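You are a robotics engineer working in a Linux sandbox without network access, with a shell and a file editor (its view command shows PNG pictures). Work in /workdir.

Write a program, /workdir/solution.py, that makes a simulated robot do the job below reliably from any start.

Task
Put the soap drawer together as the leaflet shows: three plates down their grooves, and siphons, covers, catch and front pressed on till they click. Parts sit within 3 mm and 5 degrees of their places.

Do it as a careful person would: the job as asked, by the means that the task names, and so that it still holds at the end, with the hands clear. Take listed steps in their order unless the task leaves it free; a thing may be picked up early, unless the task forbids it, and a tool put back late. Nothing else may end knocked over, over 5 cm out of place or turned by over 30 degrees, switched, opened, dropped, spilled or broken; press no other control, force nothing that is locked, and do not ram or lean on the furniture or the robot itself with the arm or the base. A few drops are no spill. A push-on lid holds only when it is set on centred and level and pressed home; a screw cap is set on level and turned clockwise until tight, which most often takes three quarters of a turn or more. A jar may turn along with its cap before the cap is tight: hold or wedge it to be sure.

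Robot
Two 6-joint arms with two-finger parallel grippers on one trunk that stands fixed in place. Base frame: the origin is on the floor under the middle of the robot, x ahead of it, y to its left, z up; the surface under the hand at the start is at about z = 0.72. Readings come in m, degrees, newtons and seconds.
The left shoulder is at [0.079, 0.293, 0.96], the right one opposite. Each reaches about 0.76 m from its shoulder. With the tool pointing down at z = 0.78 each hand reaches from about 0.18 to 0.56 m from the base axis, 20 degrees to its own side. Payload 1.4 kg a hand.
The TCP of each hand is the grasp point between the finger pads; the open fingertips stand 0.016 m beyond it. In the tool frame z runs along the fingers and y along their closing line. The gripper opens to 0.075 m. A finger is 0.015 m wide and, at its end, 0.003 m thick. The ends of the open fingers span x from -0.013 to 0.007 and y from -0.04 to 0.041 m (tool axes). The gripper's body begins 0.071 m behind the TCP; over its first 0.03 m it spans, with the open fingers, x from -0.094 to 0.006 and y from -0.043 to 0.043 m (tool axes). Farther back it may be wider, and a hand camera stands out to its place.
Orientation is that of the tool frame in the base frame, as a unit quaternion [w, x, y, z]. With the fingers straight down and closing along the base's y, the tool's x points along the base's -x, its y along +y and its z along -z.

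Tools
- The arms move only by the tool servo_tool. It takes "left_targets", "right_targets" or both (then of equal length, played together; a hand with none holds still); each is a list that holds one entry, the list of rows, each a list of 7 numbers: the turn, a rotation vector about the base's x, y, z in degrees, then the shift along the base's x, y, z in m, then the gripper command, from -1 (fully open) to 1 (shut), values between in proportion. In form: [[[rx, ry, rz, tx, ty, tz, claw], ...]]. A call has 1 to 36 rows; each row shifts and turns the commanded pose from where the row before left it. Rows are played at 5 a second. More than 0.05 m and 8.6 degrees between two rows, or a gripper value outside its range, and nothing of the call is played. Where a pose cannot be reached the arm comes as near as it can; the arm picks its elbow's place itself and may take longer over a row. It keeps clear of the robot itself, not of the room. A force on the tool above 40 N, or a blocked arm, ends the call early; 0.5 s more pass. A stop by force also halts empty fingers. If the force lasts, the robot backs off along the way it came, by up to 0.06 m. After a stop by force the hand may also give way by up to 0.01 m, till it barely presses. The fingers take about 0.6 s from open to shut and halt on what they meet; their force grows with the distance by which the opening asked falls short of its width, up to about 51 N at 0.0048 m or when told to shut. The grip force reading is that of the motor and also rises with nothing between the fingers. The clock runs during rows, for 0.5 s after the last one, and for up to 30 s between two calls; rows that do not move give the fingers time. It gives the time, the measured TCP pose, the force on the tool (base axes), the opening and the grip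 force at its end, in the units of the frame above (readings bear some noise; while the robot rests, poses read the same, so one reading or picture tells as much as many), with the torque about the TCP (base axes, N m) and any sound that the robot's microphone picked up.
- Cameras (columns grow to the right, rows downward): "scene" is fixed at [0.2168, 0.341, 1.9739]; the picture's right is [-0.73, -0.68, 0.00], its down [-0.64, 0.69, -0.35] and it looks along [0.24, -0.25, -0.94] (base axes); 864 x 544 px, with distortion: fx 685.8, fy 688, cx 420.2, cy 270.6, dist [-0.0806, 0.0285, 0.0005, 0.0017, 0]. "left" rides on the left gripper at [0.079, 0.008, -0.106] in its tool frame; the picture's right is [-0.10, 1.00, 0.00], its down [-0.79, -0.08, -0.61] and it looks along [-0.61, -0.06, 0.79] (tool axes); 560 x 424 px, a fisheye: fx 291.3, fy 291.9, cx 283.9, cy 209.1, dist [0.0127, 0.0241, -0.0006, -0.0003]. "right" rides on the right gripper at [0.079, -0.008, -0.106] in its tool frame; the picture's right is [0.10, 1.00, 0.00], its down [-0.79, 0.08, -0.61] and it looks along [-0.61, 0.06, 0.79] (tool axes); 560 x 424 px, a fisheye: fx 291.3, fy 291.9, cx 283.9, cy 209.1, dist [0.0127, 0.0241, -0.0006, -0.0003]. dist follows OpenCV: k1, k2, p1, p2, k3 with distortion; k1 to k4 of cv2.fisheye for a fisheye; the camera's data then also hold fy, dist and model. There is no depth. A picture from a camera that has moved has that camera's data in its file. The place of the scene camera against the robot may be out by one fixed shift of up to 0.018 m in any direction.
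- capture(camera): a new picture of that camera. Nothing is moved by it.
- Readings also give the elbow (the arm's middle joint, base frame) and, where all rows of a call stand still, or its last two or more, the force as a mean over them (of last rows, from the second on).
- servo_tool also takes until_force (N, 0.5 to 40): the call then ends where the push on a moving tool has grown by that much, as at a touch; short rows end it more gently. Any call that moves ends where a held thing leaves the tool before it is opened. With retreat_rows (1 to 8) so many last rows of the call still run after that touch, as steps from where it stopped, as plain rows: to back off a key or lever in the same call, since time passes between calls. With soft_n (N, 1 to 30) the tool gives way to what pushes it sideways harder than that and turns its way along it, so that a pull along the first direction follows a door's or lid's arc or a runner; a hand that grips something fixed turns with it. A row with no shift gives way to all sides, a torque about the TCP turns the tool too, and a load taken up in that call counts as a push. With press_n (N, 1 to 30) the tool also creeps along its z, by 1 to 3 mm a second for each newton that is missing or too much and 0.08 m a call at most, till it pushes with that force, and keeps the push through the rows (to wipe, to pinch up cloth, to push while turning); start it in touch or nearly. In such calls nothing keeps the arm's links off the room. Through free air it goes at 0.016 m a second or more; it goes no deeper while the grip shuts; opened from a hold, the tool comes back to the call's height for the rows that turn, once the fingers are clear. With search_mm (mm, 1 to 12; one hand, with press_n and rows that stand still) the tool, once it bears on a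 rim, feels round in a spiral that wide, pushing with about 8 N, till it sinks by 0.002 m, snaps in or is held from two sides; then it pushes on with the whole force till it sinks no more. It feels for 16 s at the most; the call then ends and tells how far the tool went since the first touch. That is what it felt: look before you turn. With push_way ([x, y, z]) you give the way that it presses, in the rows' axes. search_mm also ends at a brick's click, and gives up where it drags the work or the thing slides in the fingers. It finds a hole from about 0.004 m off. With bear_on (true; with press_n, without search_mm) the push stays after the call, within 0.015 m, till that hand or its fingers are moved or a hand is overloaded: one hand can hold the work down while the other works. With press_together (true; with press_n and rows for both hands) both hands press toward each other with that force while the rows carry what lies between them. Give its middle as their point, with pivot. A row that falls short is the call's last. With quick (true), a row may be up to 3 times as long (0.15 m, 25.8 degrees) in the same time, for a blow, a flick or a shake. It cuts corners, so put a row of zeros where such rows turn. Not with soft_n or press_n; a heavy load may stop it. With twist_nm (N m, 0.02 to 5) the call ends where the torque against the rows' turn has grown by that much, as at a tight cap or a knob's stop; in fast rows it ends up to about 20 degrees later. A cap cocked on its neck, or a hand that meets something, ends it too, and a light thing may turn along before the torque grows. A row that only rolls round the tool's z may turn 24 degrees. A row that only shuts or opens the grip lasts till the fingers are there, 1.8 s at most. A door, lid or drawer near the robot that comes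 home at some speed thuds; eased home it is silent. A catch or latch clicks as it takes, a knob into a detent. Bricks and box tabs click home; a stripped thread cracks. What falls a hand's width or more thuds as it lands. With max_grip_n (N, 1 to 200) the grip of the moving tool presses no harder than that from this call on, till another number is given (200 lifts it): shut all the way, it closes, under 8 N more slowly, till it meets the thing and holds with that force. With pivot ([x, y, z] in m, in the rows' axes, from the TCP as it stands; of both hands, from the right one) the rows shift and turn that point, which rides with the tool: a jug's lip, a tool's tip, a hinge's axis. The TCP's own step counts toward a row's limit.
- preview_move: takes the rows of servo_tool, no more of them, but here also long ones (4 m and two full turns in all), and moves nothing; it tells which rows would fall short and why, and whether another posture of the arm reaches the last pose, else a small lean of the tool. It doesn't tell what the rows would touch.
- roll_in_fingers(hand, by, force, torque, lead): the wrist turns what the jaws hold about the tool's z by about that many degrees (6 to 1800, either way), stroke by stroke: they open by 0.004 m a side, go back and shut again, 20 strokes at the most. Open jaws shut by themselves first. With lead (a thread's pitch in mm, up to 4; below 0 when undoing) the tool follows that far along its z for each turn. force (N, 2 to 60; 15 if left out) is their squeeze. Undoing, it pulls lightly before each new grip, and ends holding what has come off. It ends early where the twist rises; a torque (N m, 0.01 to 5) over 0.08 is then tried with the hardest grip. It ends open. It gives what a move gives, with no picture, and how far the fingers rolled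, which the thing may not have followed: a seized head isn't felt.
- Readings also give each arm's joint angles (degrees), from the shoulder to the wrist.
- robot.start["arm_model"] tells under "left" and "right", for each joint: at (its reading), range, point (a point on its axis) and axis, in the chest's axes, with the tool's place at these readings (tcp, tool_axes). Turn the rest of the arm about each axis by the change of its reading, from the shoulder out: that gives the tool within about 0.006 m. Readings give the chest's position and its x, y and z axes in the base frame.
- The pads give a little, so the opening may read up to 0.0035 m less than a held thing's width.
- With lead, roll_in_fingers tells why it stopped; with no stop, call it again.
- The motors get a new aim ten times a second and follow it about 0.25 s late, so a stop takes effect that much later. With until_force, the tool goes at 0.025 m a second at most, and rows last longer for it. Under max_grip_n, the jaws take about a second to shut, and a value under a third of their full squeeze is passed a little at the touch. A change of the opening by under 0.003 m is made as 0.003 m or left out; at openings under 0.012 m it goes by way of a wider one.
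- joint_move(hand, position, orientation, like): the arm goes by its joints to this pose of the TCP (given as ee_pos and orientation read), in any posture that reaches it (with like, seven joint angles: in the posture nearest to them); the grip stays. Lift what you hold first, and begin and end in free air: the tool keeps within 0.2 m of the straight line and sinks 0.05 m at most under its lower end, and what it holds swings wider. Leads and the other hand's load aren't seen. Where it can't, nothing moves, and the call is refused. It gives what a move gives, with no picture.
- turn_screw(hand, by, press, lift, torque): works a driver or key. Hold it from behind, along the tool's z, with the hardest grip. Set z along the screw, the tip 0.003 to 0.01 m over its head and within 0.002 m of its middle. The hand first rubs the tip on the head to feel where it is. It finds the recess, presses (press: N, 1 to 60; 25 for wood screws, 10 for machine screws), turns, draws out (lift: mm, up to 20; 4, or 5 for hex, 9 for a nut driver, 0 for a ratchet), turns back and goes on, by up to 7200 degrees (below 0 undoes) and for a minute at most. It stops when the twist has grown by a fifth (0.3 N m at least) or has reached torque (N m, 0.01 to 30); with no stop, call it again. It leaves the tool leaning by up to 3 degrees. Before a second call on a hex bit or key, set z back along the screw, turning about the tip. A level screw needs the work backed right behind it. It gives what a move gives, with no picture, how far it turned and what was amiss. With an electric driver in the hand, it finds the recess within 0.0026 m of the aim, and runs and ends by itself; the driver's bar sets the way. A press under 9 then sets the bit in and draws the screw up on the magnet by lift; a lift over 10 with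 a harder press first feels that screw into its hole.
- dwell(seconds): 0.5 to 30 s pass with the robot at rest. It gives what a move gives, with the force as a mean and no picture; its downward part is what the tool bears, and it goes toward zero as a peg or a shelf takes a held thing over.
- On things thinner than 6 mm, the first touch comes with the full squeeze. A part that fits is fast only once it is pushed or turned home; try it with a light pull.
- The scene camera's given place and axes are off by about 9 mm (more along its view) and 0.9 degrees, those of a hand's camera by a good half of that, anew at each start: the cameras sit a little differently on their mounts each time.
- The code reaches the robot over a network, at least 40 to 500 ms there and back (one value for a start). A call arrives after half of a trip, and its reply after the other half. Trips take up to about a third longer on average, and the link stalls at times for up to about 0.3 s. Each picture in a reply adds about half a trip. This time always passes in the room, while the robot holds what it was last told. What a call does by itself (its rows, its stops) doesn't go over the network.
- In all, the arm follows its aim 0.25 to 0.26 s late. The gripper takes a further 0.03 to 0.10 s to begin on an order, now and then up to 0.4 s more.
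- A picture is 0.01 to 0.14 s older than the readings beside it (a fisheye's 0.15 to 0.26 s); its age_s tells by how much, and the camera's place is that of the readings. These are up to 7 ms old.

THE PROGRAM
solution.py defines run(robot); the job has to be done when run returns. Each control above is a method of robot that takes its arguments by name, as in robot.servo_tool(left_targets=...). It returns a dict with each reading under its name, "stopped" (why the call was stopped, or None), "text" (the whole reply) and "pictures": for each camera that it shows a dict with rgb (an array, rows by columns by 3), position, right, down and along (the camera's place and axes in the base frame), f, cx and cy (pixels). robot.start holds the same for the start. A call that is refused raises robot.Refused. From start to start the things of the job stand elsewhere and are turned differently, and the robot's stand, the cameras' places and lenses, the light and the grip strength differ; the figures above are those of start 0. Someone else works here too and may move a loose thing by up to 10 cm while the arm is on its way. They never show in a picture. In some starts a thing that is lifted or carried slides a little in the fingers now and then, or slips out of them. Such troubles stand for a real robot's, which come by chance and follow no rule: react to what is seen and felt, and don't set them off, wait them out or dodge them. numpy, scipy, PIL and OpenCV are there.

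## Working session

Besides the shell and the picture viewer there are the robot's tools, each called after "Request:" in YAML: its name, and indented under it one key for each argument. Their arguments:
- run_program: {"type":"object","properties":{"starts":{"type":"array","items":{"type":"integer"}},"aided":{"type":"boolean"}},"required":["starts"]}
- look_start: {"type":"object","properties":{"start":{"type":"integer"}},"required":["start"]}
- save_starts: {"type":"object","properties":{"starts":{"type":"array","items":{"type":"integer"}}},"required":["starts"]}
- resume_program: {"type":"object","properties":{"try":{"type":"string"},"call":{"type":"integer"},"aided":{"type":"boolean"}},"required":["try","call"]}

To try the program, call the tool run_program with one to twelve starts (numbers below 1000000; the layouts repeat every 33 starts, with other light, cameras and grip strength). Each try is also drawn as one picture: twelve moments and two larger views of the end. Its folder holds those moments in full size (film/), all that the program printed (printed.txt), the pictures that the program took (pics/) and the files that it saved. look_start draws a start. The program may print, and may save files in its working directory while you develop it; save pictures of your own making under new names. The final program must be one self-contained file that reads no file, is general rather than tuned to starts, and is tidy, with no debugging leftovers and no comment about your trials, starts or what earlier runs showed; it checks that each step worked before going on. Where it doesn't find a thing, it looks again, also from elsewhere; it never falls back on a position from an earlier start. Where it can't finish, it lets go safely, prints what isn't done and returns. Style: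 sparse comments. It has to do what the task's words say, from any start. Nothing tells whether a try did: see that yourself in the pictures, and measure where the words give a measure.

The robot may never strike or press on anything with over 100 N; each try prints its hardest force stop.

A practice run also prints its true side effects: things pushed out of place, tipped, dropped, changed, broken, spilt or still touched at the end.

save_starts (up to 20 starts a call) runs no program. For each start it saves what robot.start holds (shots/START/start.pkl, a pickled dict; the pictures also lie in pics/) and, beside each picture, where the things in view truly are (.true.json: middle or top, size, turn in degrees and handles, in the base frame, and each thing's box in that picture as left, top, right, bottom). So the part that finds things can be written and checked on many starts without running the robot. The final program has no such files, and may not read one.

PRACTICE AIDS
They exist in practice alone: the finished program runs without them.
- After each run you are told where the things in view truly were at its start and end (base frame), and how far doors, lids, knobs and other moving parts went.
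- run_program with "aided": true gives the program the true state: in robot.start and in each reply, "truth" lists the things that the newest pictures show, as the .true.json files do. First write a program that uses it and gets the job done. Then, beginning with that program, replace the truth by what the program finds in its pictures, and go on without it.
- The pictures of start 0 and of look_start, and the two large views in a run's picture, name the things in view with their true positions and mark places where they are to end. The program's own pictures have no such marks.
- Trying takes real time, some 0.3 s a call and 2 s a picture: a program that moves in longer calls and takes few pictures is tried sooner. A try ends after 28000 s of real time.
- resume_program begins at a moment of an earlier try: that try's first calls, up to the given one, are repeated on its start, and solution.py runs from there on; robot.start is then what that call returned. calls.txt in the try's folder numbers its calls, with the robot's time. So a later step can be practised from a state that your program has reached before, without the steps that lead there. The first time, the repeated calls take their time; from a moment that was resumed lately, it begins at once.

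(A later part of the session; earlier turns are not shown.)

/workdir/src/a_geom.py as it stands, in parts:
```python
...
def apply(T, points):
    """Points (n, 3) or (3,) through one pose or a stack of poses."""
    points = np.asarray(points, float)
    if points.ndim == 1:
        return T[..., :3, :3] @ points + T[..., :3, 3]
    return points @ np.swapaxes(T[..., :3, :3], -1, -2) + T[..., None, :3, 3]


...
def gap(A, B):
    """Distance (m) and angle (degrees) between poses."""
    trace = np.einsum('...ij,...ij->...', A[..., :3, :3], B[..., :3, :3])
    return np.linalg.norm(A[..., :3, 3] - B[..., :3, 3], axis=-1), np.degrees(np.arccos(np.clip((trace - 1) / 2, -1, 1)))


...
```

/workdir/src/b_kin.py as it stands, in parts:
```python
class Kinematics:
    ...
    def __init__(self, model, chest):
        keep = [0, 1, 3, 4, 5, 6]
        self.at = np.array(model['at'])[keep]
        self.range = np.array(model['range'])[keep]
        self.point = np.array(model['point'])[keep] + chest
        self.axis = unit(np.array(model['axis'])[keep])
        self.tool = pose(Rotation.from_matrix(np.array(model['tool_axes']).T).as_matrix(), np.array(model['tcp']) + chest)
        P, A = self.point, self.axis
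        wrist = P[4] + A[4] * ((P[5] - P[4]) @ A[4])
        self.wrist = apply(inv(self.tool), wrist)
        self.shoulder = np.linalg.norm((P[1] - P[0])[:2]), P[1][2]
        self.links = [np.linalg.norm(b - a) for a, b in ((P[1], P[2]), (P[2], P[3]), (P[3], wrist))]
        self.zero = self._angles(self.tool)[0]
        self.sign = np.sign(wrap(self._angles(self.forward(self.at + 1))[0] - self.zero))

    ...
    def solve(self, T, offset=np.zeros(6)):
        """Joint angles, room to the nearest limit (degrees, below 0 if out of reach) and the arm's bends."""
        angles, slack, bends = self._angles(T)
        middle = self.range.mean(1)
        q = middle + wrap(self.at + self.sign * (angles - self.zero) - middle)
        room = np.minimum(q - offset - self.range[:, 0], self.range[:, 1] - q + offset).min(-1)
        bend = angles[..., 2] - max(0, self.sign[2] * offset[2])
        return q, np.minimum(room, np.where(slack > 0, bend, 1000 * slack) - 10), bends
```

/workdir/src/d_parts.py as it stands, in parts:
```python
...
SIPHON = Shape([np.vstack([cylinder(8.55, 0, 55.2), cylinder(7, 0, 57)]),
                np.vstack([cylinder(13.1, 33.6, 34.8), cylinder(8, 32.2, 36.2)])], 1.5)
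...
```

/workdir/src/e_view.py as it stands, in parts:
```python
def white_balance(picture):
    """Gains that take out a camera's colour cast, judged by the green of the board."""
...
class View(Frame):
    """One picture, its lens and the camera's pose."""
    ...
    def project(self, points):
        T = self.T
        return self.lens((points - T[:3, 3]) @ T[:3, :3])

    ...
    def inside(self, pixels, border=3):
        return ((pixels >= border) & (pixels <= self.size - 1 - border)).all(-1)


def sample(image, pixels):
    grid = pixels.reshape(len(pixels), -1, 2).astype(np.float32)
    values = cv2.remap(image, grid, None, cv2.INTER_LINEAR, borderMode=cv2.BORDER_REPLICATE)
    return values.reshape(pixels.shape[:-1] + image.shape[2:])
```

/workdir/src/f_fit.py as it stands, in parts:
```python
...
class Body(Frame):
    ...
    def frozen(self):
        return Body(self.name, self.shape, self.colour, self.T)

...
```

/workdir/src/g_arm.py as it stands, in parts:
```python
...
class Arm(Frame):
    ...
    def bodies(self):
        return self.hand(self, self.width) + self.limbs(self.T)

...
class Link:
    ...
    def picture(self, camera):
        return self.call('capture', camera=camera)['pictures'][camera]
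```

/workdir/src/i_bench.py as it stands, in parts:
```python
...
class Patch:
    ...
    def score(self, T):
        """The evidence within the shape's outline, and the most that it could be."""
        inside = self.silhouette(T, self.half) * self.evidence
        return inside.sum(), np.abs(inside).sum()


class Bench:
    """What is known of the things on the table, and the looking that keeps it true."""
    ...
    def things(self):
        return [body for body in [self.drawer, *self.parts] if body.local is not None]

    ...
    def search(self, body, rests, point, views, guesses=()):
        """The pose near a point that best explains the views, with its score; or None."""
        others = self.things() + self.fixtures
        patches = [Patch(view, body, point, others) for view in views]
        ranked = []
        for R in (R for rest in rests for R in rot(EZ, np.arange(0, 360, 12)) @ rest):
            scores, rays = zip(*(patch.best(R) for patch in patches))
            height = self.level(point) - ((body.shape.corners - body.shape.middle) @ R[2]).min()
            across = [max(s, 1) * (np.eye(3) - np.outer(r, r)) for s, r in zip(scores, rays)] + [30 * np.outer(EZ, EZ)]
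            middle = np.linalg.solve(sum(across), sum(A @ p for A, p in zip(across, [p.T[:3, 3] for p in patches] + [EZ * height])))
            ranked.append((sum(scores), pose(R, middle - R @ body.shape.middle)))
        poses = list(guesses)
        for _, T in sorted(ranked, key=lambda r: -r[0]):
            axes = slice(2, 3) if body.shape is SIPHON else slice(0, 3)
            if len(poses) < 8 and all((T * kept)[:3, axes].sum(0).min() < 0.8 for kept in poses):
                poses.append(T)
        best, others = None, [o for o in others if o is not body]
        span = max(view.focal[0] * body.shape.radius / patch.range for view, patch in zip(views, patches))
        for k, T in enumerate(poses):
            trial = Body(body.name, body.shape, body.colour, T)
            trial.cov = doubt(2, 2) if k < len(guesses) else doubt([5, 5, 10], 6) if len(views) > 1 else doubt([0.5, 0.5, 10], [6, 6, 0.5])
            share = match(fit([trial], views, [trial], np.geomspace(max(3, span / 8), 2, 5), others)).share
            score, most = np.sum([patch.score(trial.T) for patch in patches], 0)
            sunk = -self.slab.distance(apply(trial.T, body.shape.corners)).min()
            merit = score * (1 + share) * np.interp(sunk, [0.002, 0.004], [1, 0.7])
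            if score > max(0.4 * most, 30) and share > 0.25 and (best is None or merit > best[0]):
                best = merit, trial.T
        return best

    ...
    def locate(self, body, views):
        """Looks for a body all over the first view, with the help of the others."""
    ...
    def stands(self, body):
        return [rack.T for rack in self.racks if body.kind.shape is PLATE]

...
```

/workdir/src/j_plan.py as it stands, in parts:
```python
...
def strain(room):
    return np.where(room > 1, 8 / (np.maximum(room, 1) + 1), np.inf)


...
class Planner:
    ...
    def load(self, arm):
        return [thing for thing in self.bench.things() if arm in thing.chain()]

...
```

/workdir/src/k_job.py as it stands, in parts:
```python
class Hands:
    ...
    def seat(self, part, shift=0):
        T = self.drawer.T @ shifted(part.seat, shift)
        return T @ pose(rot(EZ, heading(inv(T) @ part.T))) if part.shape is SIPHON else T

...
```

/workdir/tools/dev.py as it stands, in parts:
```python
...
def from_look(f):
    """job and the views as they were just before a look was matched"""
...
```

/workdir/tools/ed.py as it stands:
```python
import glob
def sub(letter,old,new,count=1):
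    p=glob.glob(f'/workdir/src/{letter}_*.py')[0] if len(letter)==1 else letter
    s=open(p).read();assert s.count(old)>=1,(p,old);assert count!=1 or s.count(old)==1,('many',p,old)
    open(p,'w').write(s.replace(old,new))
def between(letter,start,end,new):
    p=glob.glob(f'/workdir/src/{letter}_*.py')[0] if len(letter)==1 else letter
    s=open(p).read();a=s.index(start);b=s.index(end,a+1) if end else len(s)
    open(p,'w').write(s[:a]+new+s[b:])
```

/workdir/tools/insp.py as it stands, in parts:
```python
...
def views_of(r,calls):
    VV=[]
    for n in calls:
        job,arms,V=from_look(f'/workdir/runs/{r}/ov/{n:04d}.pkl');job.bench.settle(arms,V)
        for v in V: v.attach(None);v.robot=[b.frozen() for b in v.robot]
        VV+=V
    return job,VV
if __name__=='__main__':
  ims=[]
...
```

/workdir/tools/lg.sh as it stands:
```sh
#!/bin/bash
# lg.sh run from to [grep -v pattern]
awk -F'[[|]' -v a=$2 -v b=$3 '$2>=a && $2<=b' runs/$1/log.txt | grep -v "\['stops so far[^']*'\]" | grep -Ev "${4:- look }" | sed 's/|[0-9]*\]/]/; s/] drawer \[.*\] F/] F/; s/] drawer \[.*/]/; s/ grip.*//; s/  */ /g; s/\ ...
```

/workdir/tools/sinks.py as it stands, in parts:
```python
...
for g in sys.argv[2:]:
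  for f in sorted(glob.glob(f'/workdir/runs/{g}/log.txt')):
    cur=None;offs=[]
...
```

```bash
cd /workdir/tools && cat > /tmp/e1.py <<'EOF'
from ed import *
sub('i','''        poses = list(guesses)
''','''        poses = []
''')
sub('i','''for k, T in enumerate(poses):''','''for k, T in enumerate([*guesses, *poses]):''')
sub('b','''np.array(model['range'])[keep]''','''np.array(model['range'])[keep] + [3, -3]''')
sub('b','''1000 * slack) - 10)''','''1000 * slack) - 8)''')
sub('j','''np.where(room > 1, 8 / (np.maximum(room, 1) + 1), np.inf)''','''np.where(room > 2, 14 / (np.maximum(room, 2) + 1), np.inf)''')
sub('h','-108.1','-108.5')
EOF
PYTHONPATH=. python3 /tmp/e1.py; cd ..; W=170 tools/lg.sh 014_start6 100 165 'set_opening|> rest|push'; W=170 tools/lg.sh 014_start6 533 575 'set_opening|> rest|push';  W=170 tools/lg.sh 014_start0 362 380 'set_opening|> rest|push'
```

```text
[103] look right moved [0.4 -0.5 -0.3] [-0.1 -0.1 -0.] boar:0.49/81 draw:0.94/363 comb:0.91/351 siph:0.83/111 cove:0.83/275 cove:0.85/260 catc:0.56/116 0.5s
[103] look left moved [0.1 -0.1 -0.1] [-0. 0. 0.] boar:0.66/47 draw:0.90/345 comb:0.55/49 gate:0.85/122 cove:0.72/151 fron:0.30/86 0.5s
[103] offset [0.5 -0.4 0.2] [-0.1 -0.6 0.1] F[0. 0.9 2.7]
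[103] sink True
[108] look right moved [-0.6 0.2 -0.4] [-0. 0. 0.1] boar:0.43/83 draw:0.94/371 comb:0.92/377 siph:0.82/114 cove:0.84/275 cove:0.83/276 catc:0.86/99 0.5s
[108] look left moved [-0.1 -0. -0.] [-0. -0. 0.] boar:0.68/47 draw:0.91/370 comb:0.72/107 gate:0.85/122 cove:0.73/151 fron:0.31/86 0.5s
[108] offset [0.3 -0.3 0.2] [0. -0. 0.]
[108] assemble DONE orange lint comb clicked False t=170
[108] > find
[111] locate grey divider [160.1 -13.4 721.6] [-0.4 -89. -0.4]
[111] > inspect grey divider
[115] contest right 0.62 [-0. 0. -0. 0. -0. 0.]
[115] look right moved [1.8 -0.3 -0.] [-0.4 -0. -0.4] boar:0.45/64 draw:0.60/230 comb:0.79/191 divi:0.02/194 siph:0.74/34 cove:0.87/158 catc:0.66/144 fron:0.53/47 ['grey 
[118] look right moved [1.5 -2.3 -0.7] [-0.2 0.4 0.2] boar:0.41/41 draw:0.93/200 comb:0.82/228 divi:0.01/180 siph:0.94/53 cove:0.86/301 cove:0.73/353 ['grey divider'] 0.3
[118] TROUBLE the grey divider has left its place
[118] > recover
[118] > find
[120] locate grey divider [160.1 -13.6 721.6] [-0.9 -89. -0.9]
[120] > inspect grey divider
[123] look right moved [0.9 -0.9 -1.] [-0.1 -0.1 -0.1] draw:0.95/193 comb:0.97/344 divi:0.04/202 fron:0.22/79 ['grey divider', 'teal front'] 0.2s
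[126] look right moved [-0. -0.6 -1.3] [-0.4 0.6 -0.1] boar:0.70/43 draw:0.89/269 comb:0.64/153 divi:0.04/203 cove:0.71/265 ['grey divider', 'teal front'] 0.3s
[126] TROUBLE the grey divider has left its place
[126] > recover
[126] > find
[128] locate grey divider [160.1 -13.6 721.6] [-0.6 -89. -0.6]
[128] locate teal front [437.8 -160.5 728.] [0. 0.1 -0.5]
[128] > inspect grey divider
[131] look right moved [-0.5 -1.5 0.] [0.1 -0.4 -0.2] boar:0.60/78 draw:0.95/321 comb:0.86/381 divi:0.07/201 siph:0.80/113 cove:0.85/74 fron:0.90/72 ['grey divider'] 0.3s
[134] look right moved [1.8 -1.3 -1.] [-0.3 0.4 -0.] boar:0.63/27 draw:0.96/173 comb:0.90/330 divi:0.38/202 siph:0.91/75 cove:0.74/221 cove:0.81/220 fron:0.95/20 0.3s
[134] TROUBLE the grey divider has left its place
[134] > recover
[134] > find
[136] locate grey divider [160.1 -13.4 721.6] [-0.4 -89. -0.4]
[136] > inspect grey divider
[139] look right moved [-0.6 -1.2 0.3] [0.1 0.3 -0.2] boar:0.44/113 draw:0.92/308 comb:0.83/374 divi:0.39/201 gate:0.91/22 siph:0.81/113 cove:0.87/279 cove:0.82/279 catc:
[142] look right moved [1.1 -0.4 -1.2] [-0.2 0.1 0.1] boar:0.52/29 draw:0.87/238 comb:0.76/222 divi:0.17/180 siph:0.87/68 cove:0.83/355 cove:0.75/260 catc:0.99/73 ['grey 
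[142] TROUBLE the grey divider has left its place
[142] > recover
[142] > find
[144] locate grey divider [160.1 -13.6 721.6] [-0.7 -89. -0.7]
[144] > inspect grey divider
[147] look right moved [-1.5 -1.1 -0.2] [0.2 0.2 0.2] boar:0.55/74 draw:0.95/330 comb:0.92/378 divi:0.06/202 gate:0.95/43 cove:0.82/281 cove:0.80/242 catc:0.92/147 fron:0
[150] look right moved [-1.5 -0.1 -0.1] [-0.4 0.5 -0.1] boar:0.43/77 draw:0.90/253 comb:0.96/152 divi:0.01/180 siph:0.85/133 cove:0.84/359 cove:0.65/304 catc:0.98/58 ['gr
[150] TROUBLE the grey divider has left its place
[150] > recover
[150] > find
[152] locate grey divider False
[155] look left moved [0.6 0.3 -0.5] [0.1 -0.2 0.] boar:0.75/151 draw:0.97/363 comb:0.85/289 gate:0.90/123 fron:0.61/195 0.3s
[158] look left moved [0.3 0.2 -1.2] [0.1 -0.6 0.3] boar:0.53/117 draw:0.96/620 comb:0.77/226 cove:0.84/198 cove:0.62/34 catc:0.93/147 fron:0.79/219 0.3s
[158] locate grey divider [498.1 -217.3 728.9] [0.3 -1.8 -0.1]
[159] > inspect grey divider
[159] plan right w28 at[-0.7 0. 62.] z[0.16, 0.0, -0.99] xz-0.16 room47 | right w28 at[-0.7 0. 62.] z[-0.01, 0.13, -0.99] xz-0.13 room54
[159] > pick grey divider
[163] look right moved [-0.8 2.2 0.3] [0.3 -0.4 0.1] boar:0.27/114 draw:0.97/40 divi:0.62/117 gate:0.93/121 fron:0.71/215 0.2s
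[533] look left moved [-0.1 0.4 -0.9] [0.1 0. 0.1] boar:0.73/142 draw:0.93/399 comb:0.87/106 divi:0.29/59 gate:0.91/119 siph:0.95/22 siph:0.82/116 cove:0.72/244 cove:0.69
[533] look right moved [0. -0.3 0.] [-0. -0. 0.] boar:0.45/152 draw:0.81/316 comb:0.51/146 divi:0.48/100 gate:0.91/54 siph:0.63/19 siph:0.87/118 cove:0.75/201 cove:0.81/2
[533] assemble DONE yellow cover clicked True t=837
[533] > inspect pink cover
[538] look left moved [-1. -2.1 0.5] [-0.1 -0.2 -0.4] boar:0.84/122 cove:0.75/273 catc:0.97/147 0.2s
[541] look left moved [0.2 -0.3 0.8] [-0.4 -0.3 0.1] boar:0.45/136 draw:0.80/437 siph:0.82/34 siph:0.77/48 cove:0.64/205 cove:0.58/320 fron:0.26/295 0.3s
[541] TROUBLE the pink cover has left its place
[541] > recover
[541] > find
[543] locate pink cover False
[546] look left moved [1.8 1.3 -0.8] [0.5 -0. 0.1] boar:0.73/146 draw:0.91/311 comb:0.85/220 divi:0.64/86 gate:0.79/106 siph:0.91/32 siph:0.72/92 cove:0.79/232 fron:0.65/
[549] look left moved [0.8 0.5 1.] [0.6 0. -0.1] boar:0.63/99 draw:0.93/506 comb:0.85/174 divi:0.15/54 gate:0.85/67 siph:0.95/20 siph:0.86/102 cove:0.69/252 fron:0.93/213
[549] locate pink cover False
[549] locate pink cover [472.5 178.6 728.5] [-0.3 0.6 -0.3]
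[550] > inspect pink cover
[553] look left moved [0.3 0.9 0.6] [-0.5 -0.3 0.1] boar:0.44/141 draw:0.80/468 gate:0.57/37 siph:0.85/34 siph:0.79/48 cove:0.65/219 cove:0.57/313 fron:0.35/261 ['grey di
[556] look left moved [-0.7 -0.6 1.] [0.3 0.1 -0.] boar:0.88/113 cove:0.85/255 catc:0.97/147 ['grey divider'] 0.2s
[556] TROUBLE the pink cover has left its place
[556] > recover
[556] > find
[558] locate pink cover False
[561] look left moved [1.2 0.8 0.6] [-0.1 -0.3 0.5] boar:0.54/130 draw:0.90/520 comb:0.80/184 divi:0.69/86 gate:0.69/100 siph:0.88/33 siph:0.76/89 cove:0.80/234 fron:0.64
[564] look left moved [1.7 0.1 -0.5] [-0.3 0.9 -0.3] boar:0.97/58 draw:0.88/327 comb:0.75/210 divi:0.07/41 gate:0.88/108 siph:0.86/87 cove:0.84/199 fron:0.57/240 ['grey d
[564] locate pink cover [471.2 178.8 728.] [0.1 0.1 -0.4]
[566] > inspect pink cover
[569] look left moved [-0.2 0.2 0.5] [-0.2 -0.5 -0.] boar:0.61/147 draw:0.93/162 cove:0.24/89 cove:0.71/296 catc:0.94/36 fron:0.50/252 ['grey divider', 'yellow cover'] 0.
[572] look left moved [-0.2 -0. 0.2] [0.5 -0.1 0.] boar:0.96/91 cove:0.86/289 catc:0.95/143 ['grey divider', 'yellow cover'] 0.2s
[572] offset [231.8 -130.3 -33.7] [0.1 0.1 -91.]
[572] plan left w5 at[-1.5 1. 27.9] z[-0.0, -0.13, -0.99] xz-0.13 room44 | left w5 at[-1.5 1. 27.9] z[0.13, 0.0, -0.99] xz-0.13 room38
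[572] > pick pink cover
[362] look right moved [-1.3 1.3 -0.3] [-0. 0. 0.3] boar:0.43/74 draw:0.96/280 comb:0.44/48 divi:0.58/89 gate:0.93/115 siph:0.83/127 siph:0.84/118 cove:0.84/51 cove:0.94/
[362] look left moved [0.3 0.1 0.1] [0. 0. -0.1] boar:0.71/75 draw:0.95/329 comb:0.86/357 divi:0.82/117 gate:0.95/105 siph:0.84/95 siph:0.81/94 fron:0.78/350 0.6s
[362] assemble DONE front siphon clicked True t=525
[362] > inspect yellow cover
[366] look left moved [0.2 0. 1.2] [-0.2 -0.1 0.1] boar:0.96/116 cove:0.86/254 cove:0.92/159 catc:0.56/85 0.2s
[369] look left moved [-0.9 -0.8 0.] [-0.2 0.1 0.1] boar:0.97/90 cove:0.94/316 cove:0.95/20 catc:0.36/157 0.2s
[369] TROUBLE the yellow cover has left its place
[369] > recover
[369] > find
[371] locate yellow cover [475.1 272.6 728.] [0. 0. 0.6]
[371] > inspect yellow cover
[374] look left moved [1.9 0.1 0.6] [0.1 -0.1 0.3] boar:0.93/147 draw:0.95/133 cove:0.69/350 cove:0.91/283 catc:0.49/106 fron:0.74/386 0.3s
[377] look left moved [0.1 -0.7 1.1] [-0.2 0.2 0.3] boar:0.92/108 cove:0.73/303 cove:0.77/255 catc:0.57/166 0.2s
[377] offset [239.8 -112.3 -33.9] [0.5 -0.3 -84.6]
[377] plan left w5 at[-1.5 1. 27.9] z[0.0, -0.12, -0.99] xz-0.12 room34 | left w5 at[-1.5 1. 27.9] z[0.13, -0.01, -0.99] xz-0.13 room51
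[377] > pick yellow cover
```

```bash
cd /workdir/tools && cat > inspall.py <<'EOF'
"""inspall.py runglob..: re-run the search of every inspection; best candidates by share"""
from insp import *
import re
def cases(globs):
    for g in globs:
      for f in sorted(glob.glob(f'/workdir/runs/{g}/log.txt')):
        cur=None
        for l in open(f):
            m=re.search(r'> (\w+) ?(.*)',l)
            if m and m[1]!='rest': cur=m[2] if m[1]=='inspect' else None;c=[]
            m=re.search(r'^\[(\d+)\S* look',l)
            if m and cur:
                c.append(int(m[1]))
                if len(c)==2: yield f.split('/')[-2],c,cur;cur=None
if __name__=='__main__':
  G=Bench.search.__globals__;_m=G['match'];C=[]
  def m(groups):
    r=_m(groups);f=sys._getframe(1).f_locals
    if 'trial' in f:
        t=f['trial'];C.append((r.share,*np.sum([q.score(t.T) for q in f['patches']],0),t.T,f['k']))
    return r
  G['match']=m
  for r,calls,w in cases(sys.argv[1:]):
    try: job,V=views_of(r,calls)
    except Trouble: continue
    B=job.bench;p=[t for t in B.things() if w in t.name][0];C.clear()
    guesses=[T for T in (p.T,job.seat(p),*B.stands(p)) if gap(T,p.T)[0]<.02]
    f=B.search(p,p.kind.rests,p.middle,V,guesses)
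    C.sort(key=lambda c:-c[0]);ax=slice(2,3) if p.shape is SIPHON else slice(0,3)
    same=lambda A,B_:(A*B_)[:3,ax].sum(0).min()>.9
    rival=next((c for c in C if not same(c[3],C[0][3])),(0,0,1))
    print(r[1:].replace('_start',':'),calls[0],calls[1],w[:9],'best %.2f %4.0f/%4.0f k%d'%(*C[0][:3],C[0][4]),'rival %.2f %4.0f/%4.0f'%rival[:3],'NONE' if not f else '' if same(f[1],C[0][3]) else 'OTHER',flush=True)
EOF
export OMP_NUM_THREADS=1; (python3 inspall.py '013_*' > /tmp/d1.txt 2>&1 & python3 inspall.py '014_*' > /tmp/d2.txt 2>&1; wait; cat /tmp/d1.txt /tmp/d2.txt | sort -k4,5 -s | awk '{print}' )
```

```text
(no output)
```

```bash
cd /workdir/tools && sed -i "s/m=re.search(r'> (\\\\w+) ?(.\*)',l)/m=re.search(r'] > (\\\\w+) ?(.*)',l)/" inspall.py && grep -n "search(r'" inspall.py; export OMP_NUM_THREADS=1; (python3 inspall.py '013_*' > /tmp/d1.txt 2>&1 & python3 inspall.py '014_*' > /tmp/d2.txt 2>&1; wait; cat /tmp/d1.txt /tmp/d2.txt | sort -k4,5 -s )
```

```text
9:            m=re.search(r'] > (\w+) ?(.*)',l)
11:            m=re.search(r'^\[(\d+)\S* look',l)
13:1 293 296 back siph best 0.89  658/ 668 k1 rival 0.63  594/ 660 
13:10 236 239 back siph best 0.75  644/ 705 k0 rival 0.52  575/ 697 
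13:10 267 270 back siph best 0.00 -733/ 733 k0 rival 0.00 -671/ 671 NONE
13:10 277 280 back siph best 0.22   99/  99 k3 rival 0.18  101/ 101 NONE
13:10 294 297 back siph best 0.25  705/ 738 k2 rival 0.24  692/ 714 
13:10 316 319 back siph best 0.20  -21/ 743 k0 rival 0.17   29/ 756 NONE
13:10 339 342 back siph best 0.16  241/ 250 k3 rival 0.16  180/ 180 NONE
13:10 362 365 back siph best 0.18  151/ 533 k3 rival 0.15  -86/ 534 NONE
13:2 267 270 back siph best 0.96  648/ 673 k1 rival 0.65  579/ 676 
13:4 199 202 back siph best 0.92  658/ 671 k0 rival 0.69  607/ 671 
13:6 235 238 back siph best 0.90  688/ 718 k1 rival 0.66  628/ 723 
13:6 296 299 back siph best 0.74  666/ 690 k1 rival 0.54  600/ 690 
13:6 340 343 back siph best 0.91  677/ 687 k1 rival 0.63  595/ 682 
13:6 348 351 back siph best 0.92  701/ 722 k0 rival 0.65  622/ 711 
13:6 356 359 back siph best 0.92  641/ 667 k1 rival 0.63  569/ 661 
13:6 364 367 back siph best 0.93  632/ 674 k0 rival 0.72  581/ 675 
13:6 372 375 back siph best 0.92  668/ 684 k0 rival 0.62  590/ 676 
13:9 216 219 back siph best 0.91  707/ 721 k1 rival 0.60  644/ 720 
14:0 202 205 back siph best 0.93  672/ 707 k1 rival 0.62  606/ 712 
14:10 237 240 back siph best 0.87  670/ 698 k0 rival 0.57  585/ 690 
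14:13 197 200 back siph best 0.89  711/ 724 k1 rival 0.59  638/ 732 
14:13 203 207 back siph best 0.90  704/ 717 k1 rival 0.63  647/ 716 
14:13 210 213 back siph best 0.92  719/ 734 k0 rival 0.65  659/ 728 
14:13 216 219 back siph best 0.94  712/ 723 k1 rival 0.57  634/ 729 
14:13 222 225 back siph best 0.91  708/ 719 k1 rival 0.57  642/ 725 
14:13 228 232 back siph best 0.88  712/ 734 k0 rival 0.54  630/ 738 
14:13 235 238 back siph best 0.87  693/ 712 k0 rival 0.54  632/ 717 
14:13 241 244 back siph best 0.88  672/ 697 k0 rival 0.51  596/ 695 
14:14 213 216 back siph best 0.93  686/ 701 k1 rival 0.63  622/ 699 
14:24 193 196 back siph best 0.93  702/ 735 k1 rival 0.58  618/ 734 
14:4 201 204 back siph best 0.89  668/ 683 k1 rival 0.65  615/ 675 
14:5 196 199 back siph best 0.90  649/ 679 k0 rival 0.57  581/ 678 
14:6 271 274 back siph best 0.90  714/ 737 k0 rival 0.55  628/ 739 
13:1 232 235 blue liqu best 0.95  459/ 509 k1 rival 0.25   27/ 663 
13:5 244 247 blue liqu best 0.61  391/ 539 k0 rival 0.26  274/ 342 
13:5 274 277 blue liqu best 0.00 -1111/1111 k0 rival 0.00 -671/ 671 NONE
13:5 304 307 blue liqu best 0.00 -1002/1002 k0 rival 0.00 -1123/1123 NONE
13:5 341 344 blue liqu best 0.00 -967/ 967 k0 rival 0.00 -905/ 905 NONE
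13:5 399 402 blue liqu best 0.04 -572/ 716 k3 rival 0.04 -573/ 716 NONE
13:5 437 440 blue liqu best 0.00 -952/ 952 k0 rival 0.00 -1320/1320 NONE
13:5 475 478 blue liqu best 0.06   53/  74 k8 rival 0.05   72/  90 NONE
13:1 384 387 front sip best 0.93  621/ 693 k0 rival 0.63  563/ 695 
13:2 343 346 front sip best 0.79  580/ 730 k1 rival 0.60  540/ 730 
13:4 285 288 front sip best 0.87  642/ 722 k1 rival 0.53  569/ 729 
13:9 325 328 front sip best 0.90  593/ 704 k0 rival 0.66  543/ 705 
14:0 288 291 front sip best 0.84  643/ 727 k1 rival 0.51  562/ 727 
14:10 324 327 front sip best 0.92  564/ 698 k0 rival 0.61  484/ 705 
14:14 324 327 front sip best 0.85  555/ 681 k1 rival 0.55  476/ 691 
14:24 273 276 front sip best 0.92  598/ 703 k0 rival 0.56  520/ 702 
14:4 336 339 front sip best 0.91  673/ 746 k1 rival 0.61  614/ 746 
14:5 277 280 front sip best 0.93  596/ 700 k0 rival 0.60  538/ 710 
14:6 380 383 front sip best 0.91  644/ 726 k0 rival 0.59  585/ 731 
14:6 115 118 grey divi best 0.21 -181/1043 k0 rival 0.09  913/ 913 NONE
14:6 123 126 grey divi best 0.20 1510/1545 k3 rival 0.20 1511/1546 NONE
14:6 131 134 grey divi best 0.30 -293/ 779 k0 rival 0.18 1166/1277 NONE
14:6 139 142 grey divi best 0.32 -344/ 903 k0 rival 0.18 1464/1472 NONE
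14:6 147 150 grey divi best 0.22  167/1002 k0 rival 0.12 1099/1115 NONE
13:1 546 549 pink cove best 0.92  728/ 788 k0 rival 0.76  677/ 810 
13:2 549 552 pink cove best 0.87  423/ 667 k0 rival 0.73  368/ 694 
13:9 497 500 pink cove best 0.92  784/ 852 k0 rival 0.77  724/ 867 
14:0 428 431 pink cove best 0.78  565/ 668 k1 rival 0.63  518/ 694 
14:10 507 510 pink cove best 0.75  617/ 819 k3 rival 0.62  550/ 837 
14:14 473 476 pink cove best 0.87  773/ 835 k0 rival 0.74  714/ 853 
14:24 424 427 pink cove best 0.87  763/ 814 k1 rival 0.69  719/ 826 
14:5 427 430 pink cove best 0.64  421/ 601 k1 rival 0.51  358/ 619 
14:6 538 541 pink cove best 0.66  234/ 810 k0 rival 0.54  205/ 823 NONE
14:6 553 556 pink cove best 0.71  252/ 826 k1 rival 0.59  217/ 845 NONE
14:6 569 572 pink cove best 0.79  564/ 755 k0 rival 0.64  514/ 776 
13:1 598 601 red catch best 0.80  540/1268 k1 rival 0.55  314/1452 
13:2 601 604 red catch best 0.80 1015/1152 k0 rival 0.50  752/1360 
13:9 557 560 red catch best 0.95 1201/1333 k0 rival 0.66  922/1564 
14:0 483 486 red catch best 0.84 1293/1471 k1 rival 0.62 1242/1481 
14:10 627 630 red catch best 0.88  914/1054 k1 rival 0.59  687/1232 
14:14 526 529 red catch best 0.94 1214/1352 k0 rival 0.63  997/1507 
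14:24 483 486 red catch best 0.82 1006/1156 k0 rival 0.46  718/1383 
14:5 478 481 red catch best 0.87  942/1109 k0 rival 0.51  701/1304 
14:6 626 629 red catch best 0.89  981/1227 k1 rival 0.41  748/1303 
13:1 676 679 teal fron best 0.87  555/ 637 k1 rival 0.43  453/ 626 
13:2 652 655 teal fron best 0.96  638/ 776 k0 rival 0.58  582/ 727 
13:9 711 714 teal fron best 0.83  473/ 661 k1 rival 0.41  145/ 670 
14:0 554 557 teal fron best 0.80  375/ 865 k0 rival 0.52  404/ 798 
14:10 712 715 teal fron best 0.79  596/ 799 k0 rival 0.50  580/ 715 
14:14 604 607 teal fron best 0.90  944/1044 k1 rival 0.56  922/1034 
14:24 543 546 teal fron best 0.87  896/ 989 k0 rival 0.63  883/ 965 
14:5 526 529 teal fron best 0.88  678/ 830 k0 rival 0.48  615/ 777 
14:6 677 680 teal fron best 0.86  376/ 552 k0 rival 0.57  344/ 569 
13:1 487 490 yellow co best 0.89  741/ 840 k1 rival 0.76  701/ 851 
13:2 451 454 yellow co best 0.80  852/ 899 k0 rival 0.68  795/ 916 
13:2 476 479 yellow co best 0.87  574/ 613 k4 rival 0.73  536/ 627 
13:9 448 451 yellow co best 0.91  816/ 848 k0 rival 0.77  768/ 865 
14:0 366 369 yellow co best 0.90  136/ 861 k0 rival 0.75  126/ 872 NONE
14:0 374 377 yellow co best 0.69  856/ 911 k0 rival 0.56  796/ 929 
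14:10 440 443 yellow co best 0.88  818/ 874 k1 rival 0.74  776/ 883 
14:14 424 427 yellow co best 0.86  488/ 799 k0 rival 0.71  428/ 812 
14:24 374 377 yellow co best 0.73  844/ 898 k0 rival 0.60  797/ 917 
14:5 370 373 yellow co best 0.89  843/ 890 k0 rival 0.77  798/ 908 
14:6 479 482 yellow co best 0.86  503/ 799 k0 rival 0.72  465/ 828 
```

```bash
cd /workdir/tools && python3 zoom.py 4 "014_start0:366:l:yellow" "014_start0:369:l:yellow" "014_start6:538:l:pink" "014_start6:541:l:pink" "014_start5:427:l:pink:o" "014_start5:430:l:pink:o" "014_start0:374:l:yellow:o" "014_start0:377:l:yellow:o" 2>&1 | tail -3
```

```text
(no output)
```

View /workdir/tmp/a.png

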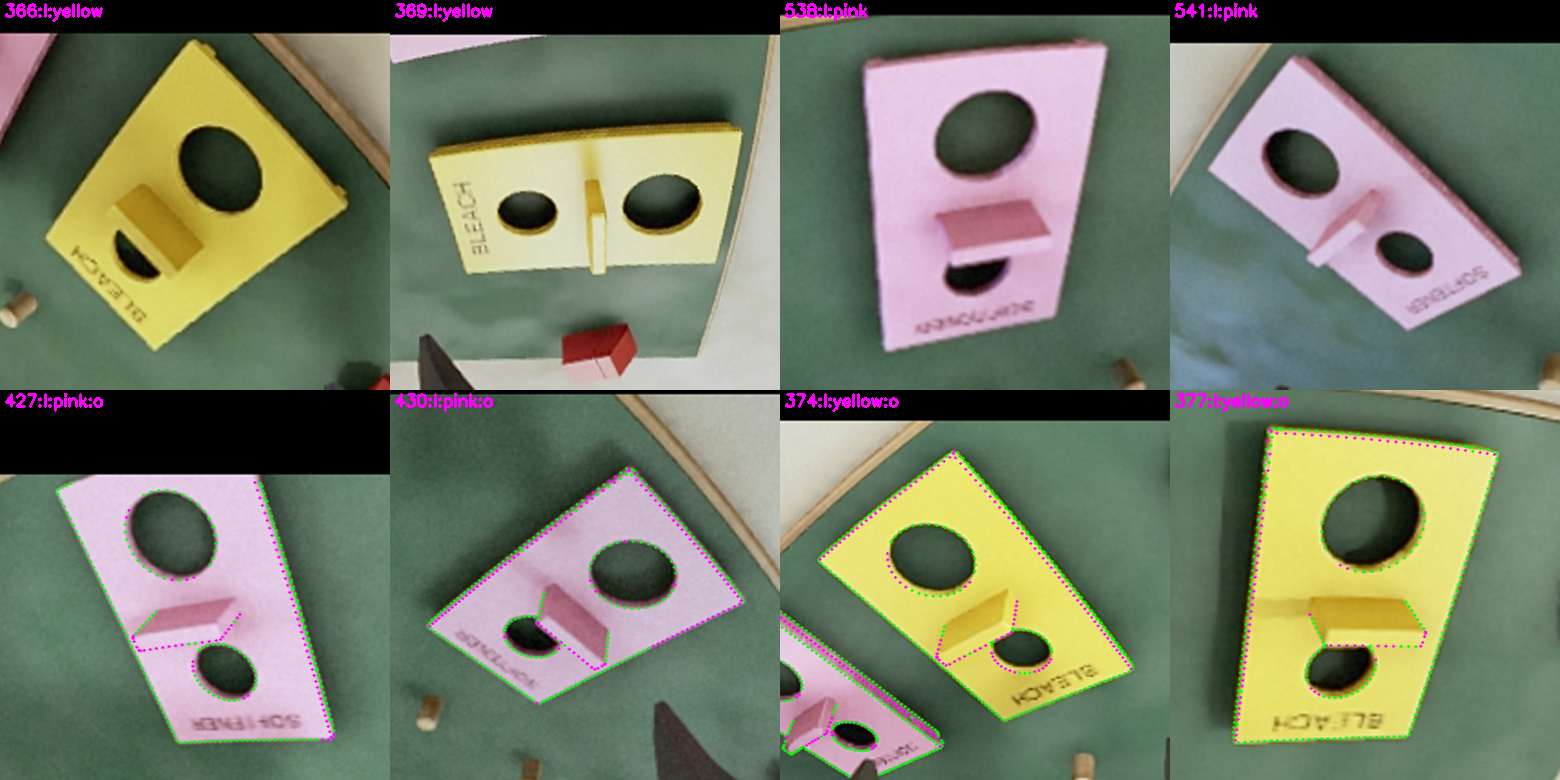

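```bash
cd /workdir && ls tools; for s in 0 4 5 6 10 13 14 24; do echo "== $s"; awk '/> move_drawer/{exit} /locate/{print}' runs/014_start$s/log.txt | sed 's/^[^ ]* locate //; s/  */ /g; s/\.[0-9]*//g' | tr '\n' ';'; echo; done; W=250 tools/lg.sh 014_start6 20 100 'set_opening|> rest|push|offset' | grep -o "^\[[0-9]*\]\|divi:[^ ]*\|\['.*" | tr '\n' ' '
```

```text
build.py
calib.py
dev.py
dry.py
ed.py
evalfit.py
insp.py
inspall.py
lg.sh
load.py
m1.py
m2.py
m3.py
m4.py
mem.py
mj.py
mont.py
overlay.py
plans.py
shapefit.py
sinks.py
surv.py
t1.py
t2.py
t3.py
why.py
wood.py
zoom.py
== 0
drawer [542 17 727] [-0 0 0];orange lint comb [ 567 -154 728] [-0 0 0];grey divider [ 511 -211 727] [ 0 -2 0];blue liquid gate [ 510 -100 728 ] [-0 -2 0];back siphon [641 123 737 ] [-51 71 65];front siphon [513 332 736] [-61 63 65];yellow cover [475 272 728] [0 0 0];pink cover [476 184 728] [-1 0 0];red catch [454 355 736] [-115 -19 -116];teal front [ 420 -143 751] [-136 -15 -102];
== 4
drawer [553 -10 727] [ 0 0 -0 ];orange lint comb [ 563 -205 727] [-0 -0 -0];grey divider [ 506 -262 728] [ 0 -2 0];blue liquid gate [ 505 -150 728] [ 0 -2 0];back siphon [ 643 -150 737] [-84 47 96];front siphon False;yellow cover [475 222 727] [ 0 -0 -0 ];pink cover [474 134 728] [-2 0 -0];red catch [464 296 735] [-18 -88 -18];teal front [ 444 -205 728] [-0 0 -0];
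== 5
drawer [526 48 728 ] [0 0 0];orange lint comb [ 561 -154 728] [-0 -0 -0];grey divider [ 505 -211 728 ] [ 0 -2 0];blue liquid gate [ 504 -100 728] [-0 -2 -0];back siphon [651 187 736] [-70 58 83];front siphon [341 270 740] [-29 99 25];yellow cover [473 272 728] [0 0 0];pink cover False;red catch [465 341 729 ] [ 0 -0 -1];teal front [ 443 -154 728] [ 0 -0 0];
== 6
drawer [544 27 728 ] [ 0 -0 -0];orange lint comb [ 556 -161 728 ] [ 0 0 -0];grey divider False;blue liquid gate [ 499 -106 728] [ 0 -2 -0];back siphon [615 218 736] [-46 71 52];front siphon False;yellow cover [472 266 728] [ 0 -0 -0];pink cover [471 179 728] [-1 0 -0];red catch [466 335 728] [ 0 -0 -0];teal front [ 438 -160 728] [-0 0 -0];
== 10
drawer [526 44 727] [0 0 1];orange lint comb [ 569 -152 728] [-0 -0 0];grey divider [ 513 -210 728] [ 0 -2 0];blue liquid gate [511 -98 728] [-0 -2 0];back siphon [650 277 736] [ 103 25 -118];front siphon [352 361 740] [ -2 103 4 ];yellow cover [475 274 728] [0 0 0];pink cover False;red catch [466 342 729] [ 0 -1 -0];teal front [ 453 -175 753] [ -8 -115 -5];
== 13
drawer [593 -61 728 ] [-0 0 0];orange lint comb [ 617 -254 728] [-0 -0 0];grey divider [ 560 -311 727] [-0 -1 0];blue liquid gate [ 559 -199 727] [-0 -1 0];back siphon [679 94 750] [ 29 98 -24];front siphon [533 340 726] [ 91 38 -106];yellow cover [527 173 727] [-1 0 0];pink cover [527 85 730] [0 1 0];red catch [520 242 726] [0 0 0];teal front [ 498 -253 732] [0 0 0];
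== 14
drawer [525 79 727] [0 0 0];orange lint comb [ 556 -152 728] [-0 -0 -0];grey divider [ 500 -209 728] [ 0 -2 -0 ];blue liquid gate [499 -98 728 ] [-0 -1 -0];back siphon [609 204 736] [-0 81 -0];front siphon [424 402 741] [-13 102 14];yellow cover [469 274 727] [-0 0 -0];pink cover [469 186 728] [-1 0 -0];red catch [453 346 735] [ 86 -58 85];teal front [ 443 -128 750] [ 37 -100 28];
== 24
drawer [593 -55 727] [-0 0 -0];orange lint comb [ 619 -258 728] [-0 -0 -1];grey divider [ 561 -314 727] [ 0 -1 -0];blue liquid gate [ 563 -203 728 ] [-0 -2 -1];back siphon [709 180 735] [ 81 49 -95];front siphon [431 300 728] [-37 75 43];yellow cover [535 170 729] [-0 0 -0];pink cover [534 82 729] [ 0 0 -0];red catch [529 239 729 ] [ 0 -0 -1];teal front [ 464 -258 744] [113 -25 113];
[21] [21] [24] [27] [32] [32] [35] [38] [39] [39] [39] [39] [39] [39] [39] [39] [39] [39] [39] [39] [43] [46] [49] [53] [53] [56] [64] [64] [64] [64] [68] [71] [74] [78] [78] [78] [83] [83] [87] [87] [91] ['teal front'] 0.5s [91] ['teal front'] 0.5s [95] [95] [99] [99] 
```

```bash
cd /workdir/tools && cat > surv.py <<'EOF'
"""surv.py runglob..: re-run the survey's locating"""
from insp import *
import re,os
def survey_views(r):
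    d=f'/workdir/runs/{r}';ns=sorted(int(f[-8:-4]) for f in glob.glob(d+'/ov/*.pkl'))[:6]
    job,V=views_of(r,ns);j0,_,_=from_look(f'{d}/ov/{ns[0]:04d}.pkl')
    pic=picture(sorted(glob.glob(d+'/pics/*_scene.png'))[1]);s=View(pic,white_balance(pic));s.local=pickle.load(open(f'{d}/ov/{ns[0]:04d}.pkl','rb'))['scene']
    for a in j0.arms: a.local=a.home
    s.robot=[b.frozen() for a in j0.arms for b in a.bodies()]
    return job,[s]+V
if __name__=='__main__':
  for g in sys.argv[1:]:
    for d in sorted(glob.glob('/workdir/runs/'+g)):
        r=d.split('/')[-1]
        if not os.path.exists(d+'/ov'): continue
        job,V=survey_views(r);B=job.bench;t=time.time()
        out=[f'{p.name[:6]}:'+('%.0f,%.0f,%.0f'%tuple(p.middle*1e3) if B.locate(p,V) else 'NONE') for p in B.parts]
        print(r,' '.join(out),f'{time.time()-t:.0f}s',flush=True)
EOF
cat > t1.py <<'EOF'
from surv import *
import os
# colour statistics of pink / yellow / grey in survey views
for d in sorted(glob.glob('/workdir/runs/01[34]_*')):
    r=d.split('/')[-1]
    if not os.path.exists(d+'/ov'): continue
    job,V=survey_views(r);B=job.bench;out=[]
    for xy in ((-103,135),(-103,223)):
        P=apply(B.board.T,np.array([[xy[0]+dx,xy[1]+dy,9] for dx in (-35,-12,10,35) for dy in (-19,19)])/1e3);o=[]
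        for v in V[:4]:
            px=v.project(P)
            if v.inside(px).all():
                c=np.median(sample(v.rgb,px),0);h,s,val=cv2.cvtColor(np.float32(c)[None,None],cv2.COLOR_RGB2HSV)[0,0];o.append(f'{h:.0f}/{s:.2f}/{val:.0f}')
        out.append(' '.join(o))
    print(r,' | '.join(out))
EOF
OMP_NUM_THREADS=1 python3 t1.py
```

```text
013_start1 327/0.23/220 321/0.20/217 338/0.33/195 310/0.15/228 | 55/0.65/225 57/0.60/225 57/0.67/230 59/0.37/229
013_start10 295/0.15/215 306/0.18/224 289/0.18/244 295/0.16/235 | 58/0.46/217 55/0.55/229 63/0.60/244 52/0.28/236
013_start2 329/0.21/218 309/0.16/247 330/0.27/219 298/0.12/248 | 54/0.65/224 57/0.59/247 55/0.65/240 57/0.35/246
013_start4 321/0.26/211 323/0.29/205 334/0.38/190 316/0.24/199 | 54/0.55/224 53/0.65/211 52/0.71/216 51/0.46/200
013_start5 286/0.13/235 304/0.14/193 323/0.25/183 295/0.12/205 | 66/0.59/241 59/0.53/197 58/0.63/202 60/0.29/205
013_start6 315/0.19/216 315/0.19/218 320/0.22/204 312/0.17/208 | 62/0.61/221 57/0.59/221 57/0.64/211 56/0.48/204
013_start9 332/0.34/212 328/0.31/216 339/0.43/169 336/0.36/178 | 47/0.73/219 47/0.63/221 48/0.74/203 42/0.75/167
014_start0 312/0.17/229 320/0.17/223 333/0.28/201 317/0.13/204 | 60/0.61/230 57/0.52/223 56/0.65/218 55/0.34/203
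014_start10 295/0.15/215 305/0.19/225 290/0.17/244 295/0.16/235 | 58/0.46/216 55/0.56/228 63/0.60/243 52/0.27/236
014_start13 328/0.26/233 324/0.24/232 335/0.36/187 328/0.24/212 | 52/0.66/241 53/0.60/239 53/0.70/218 49/0.67/204
014_start14 329/0.31/205 330/0.34/196 330/0.33/240 325/0.27/233 | 50/0.66/212 48/0.70/201 49/0.71/248 45/0.48/238
014_start24 331/0.25/199 327/0.22/222 334/0.30/211 330/0.20/216 | 51/0.68/205 54/0.61/223 53/0.67/231 52/0.65/218
014_start4 321/0.26/211 322/0.30/205 334/0.38/189 315/0.24/227 | 54/0.56/224 53/0.65/211 52/0.71/216 51/0.45/229
014_start5 286/0.13/235 301/0.15/194 323/0.24/185 296/0.13/206 | 65/0.59/241 59/0.54/197 59/0.63/202 59/0.31/206
014_start6 315/0.19/216 316/0.19/216 320/0.22/204 313/0.18/207 | 62/0.61/221 57/0.59/220 57/0.65/211 55/0.48/203
```

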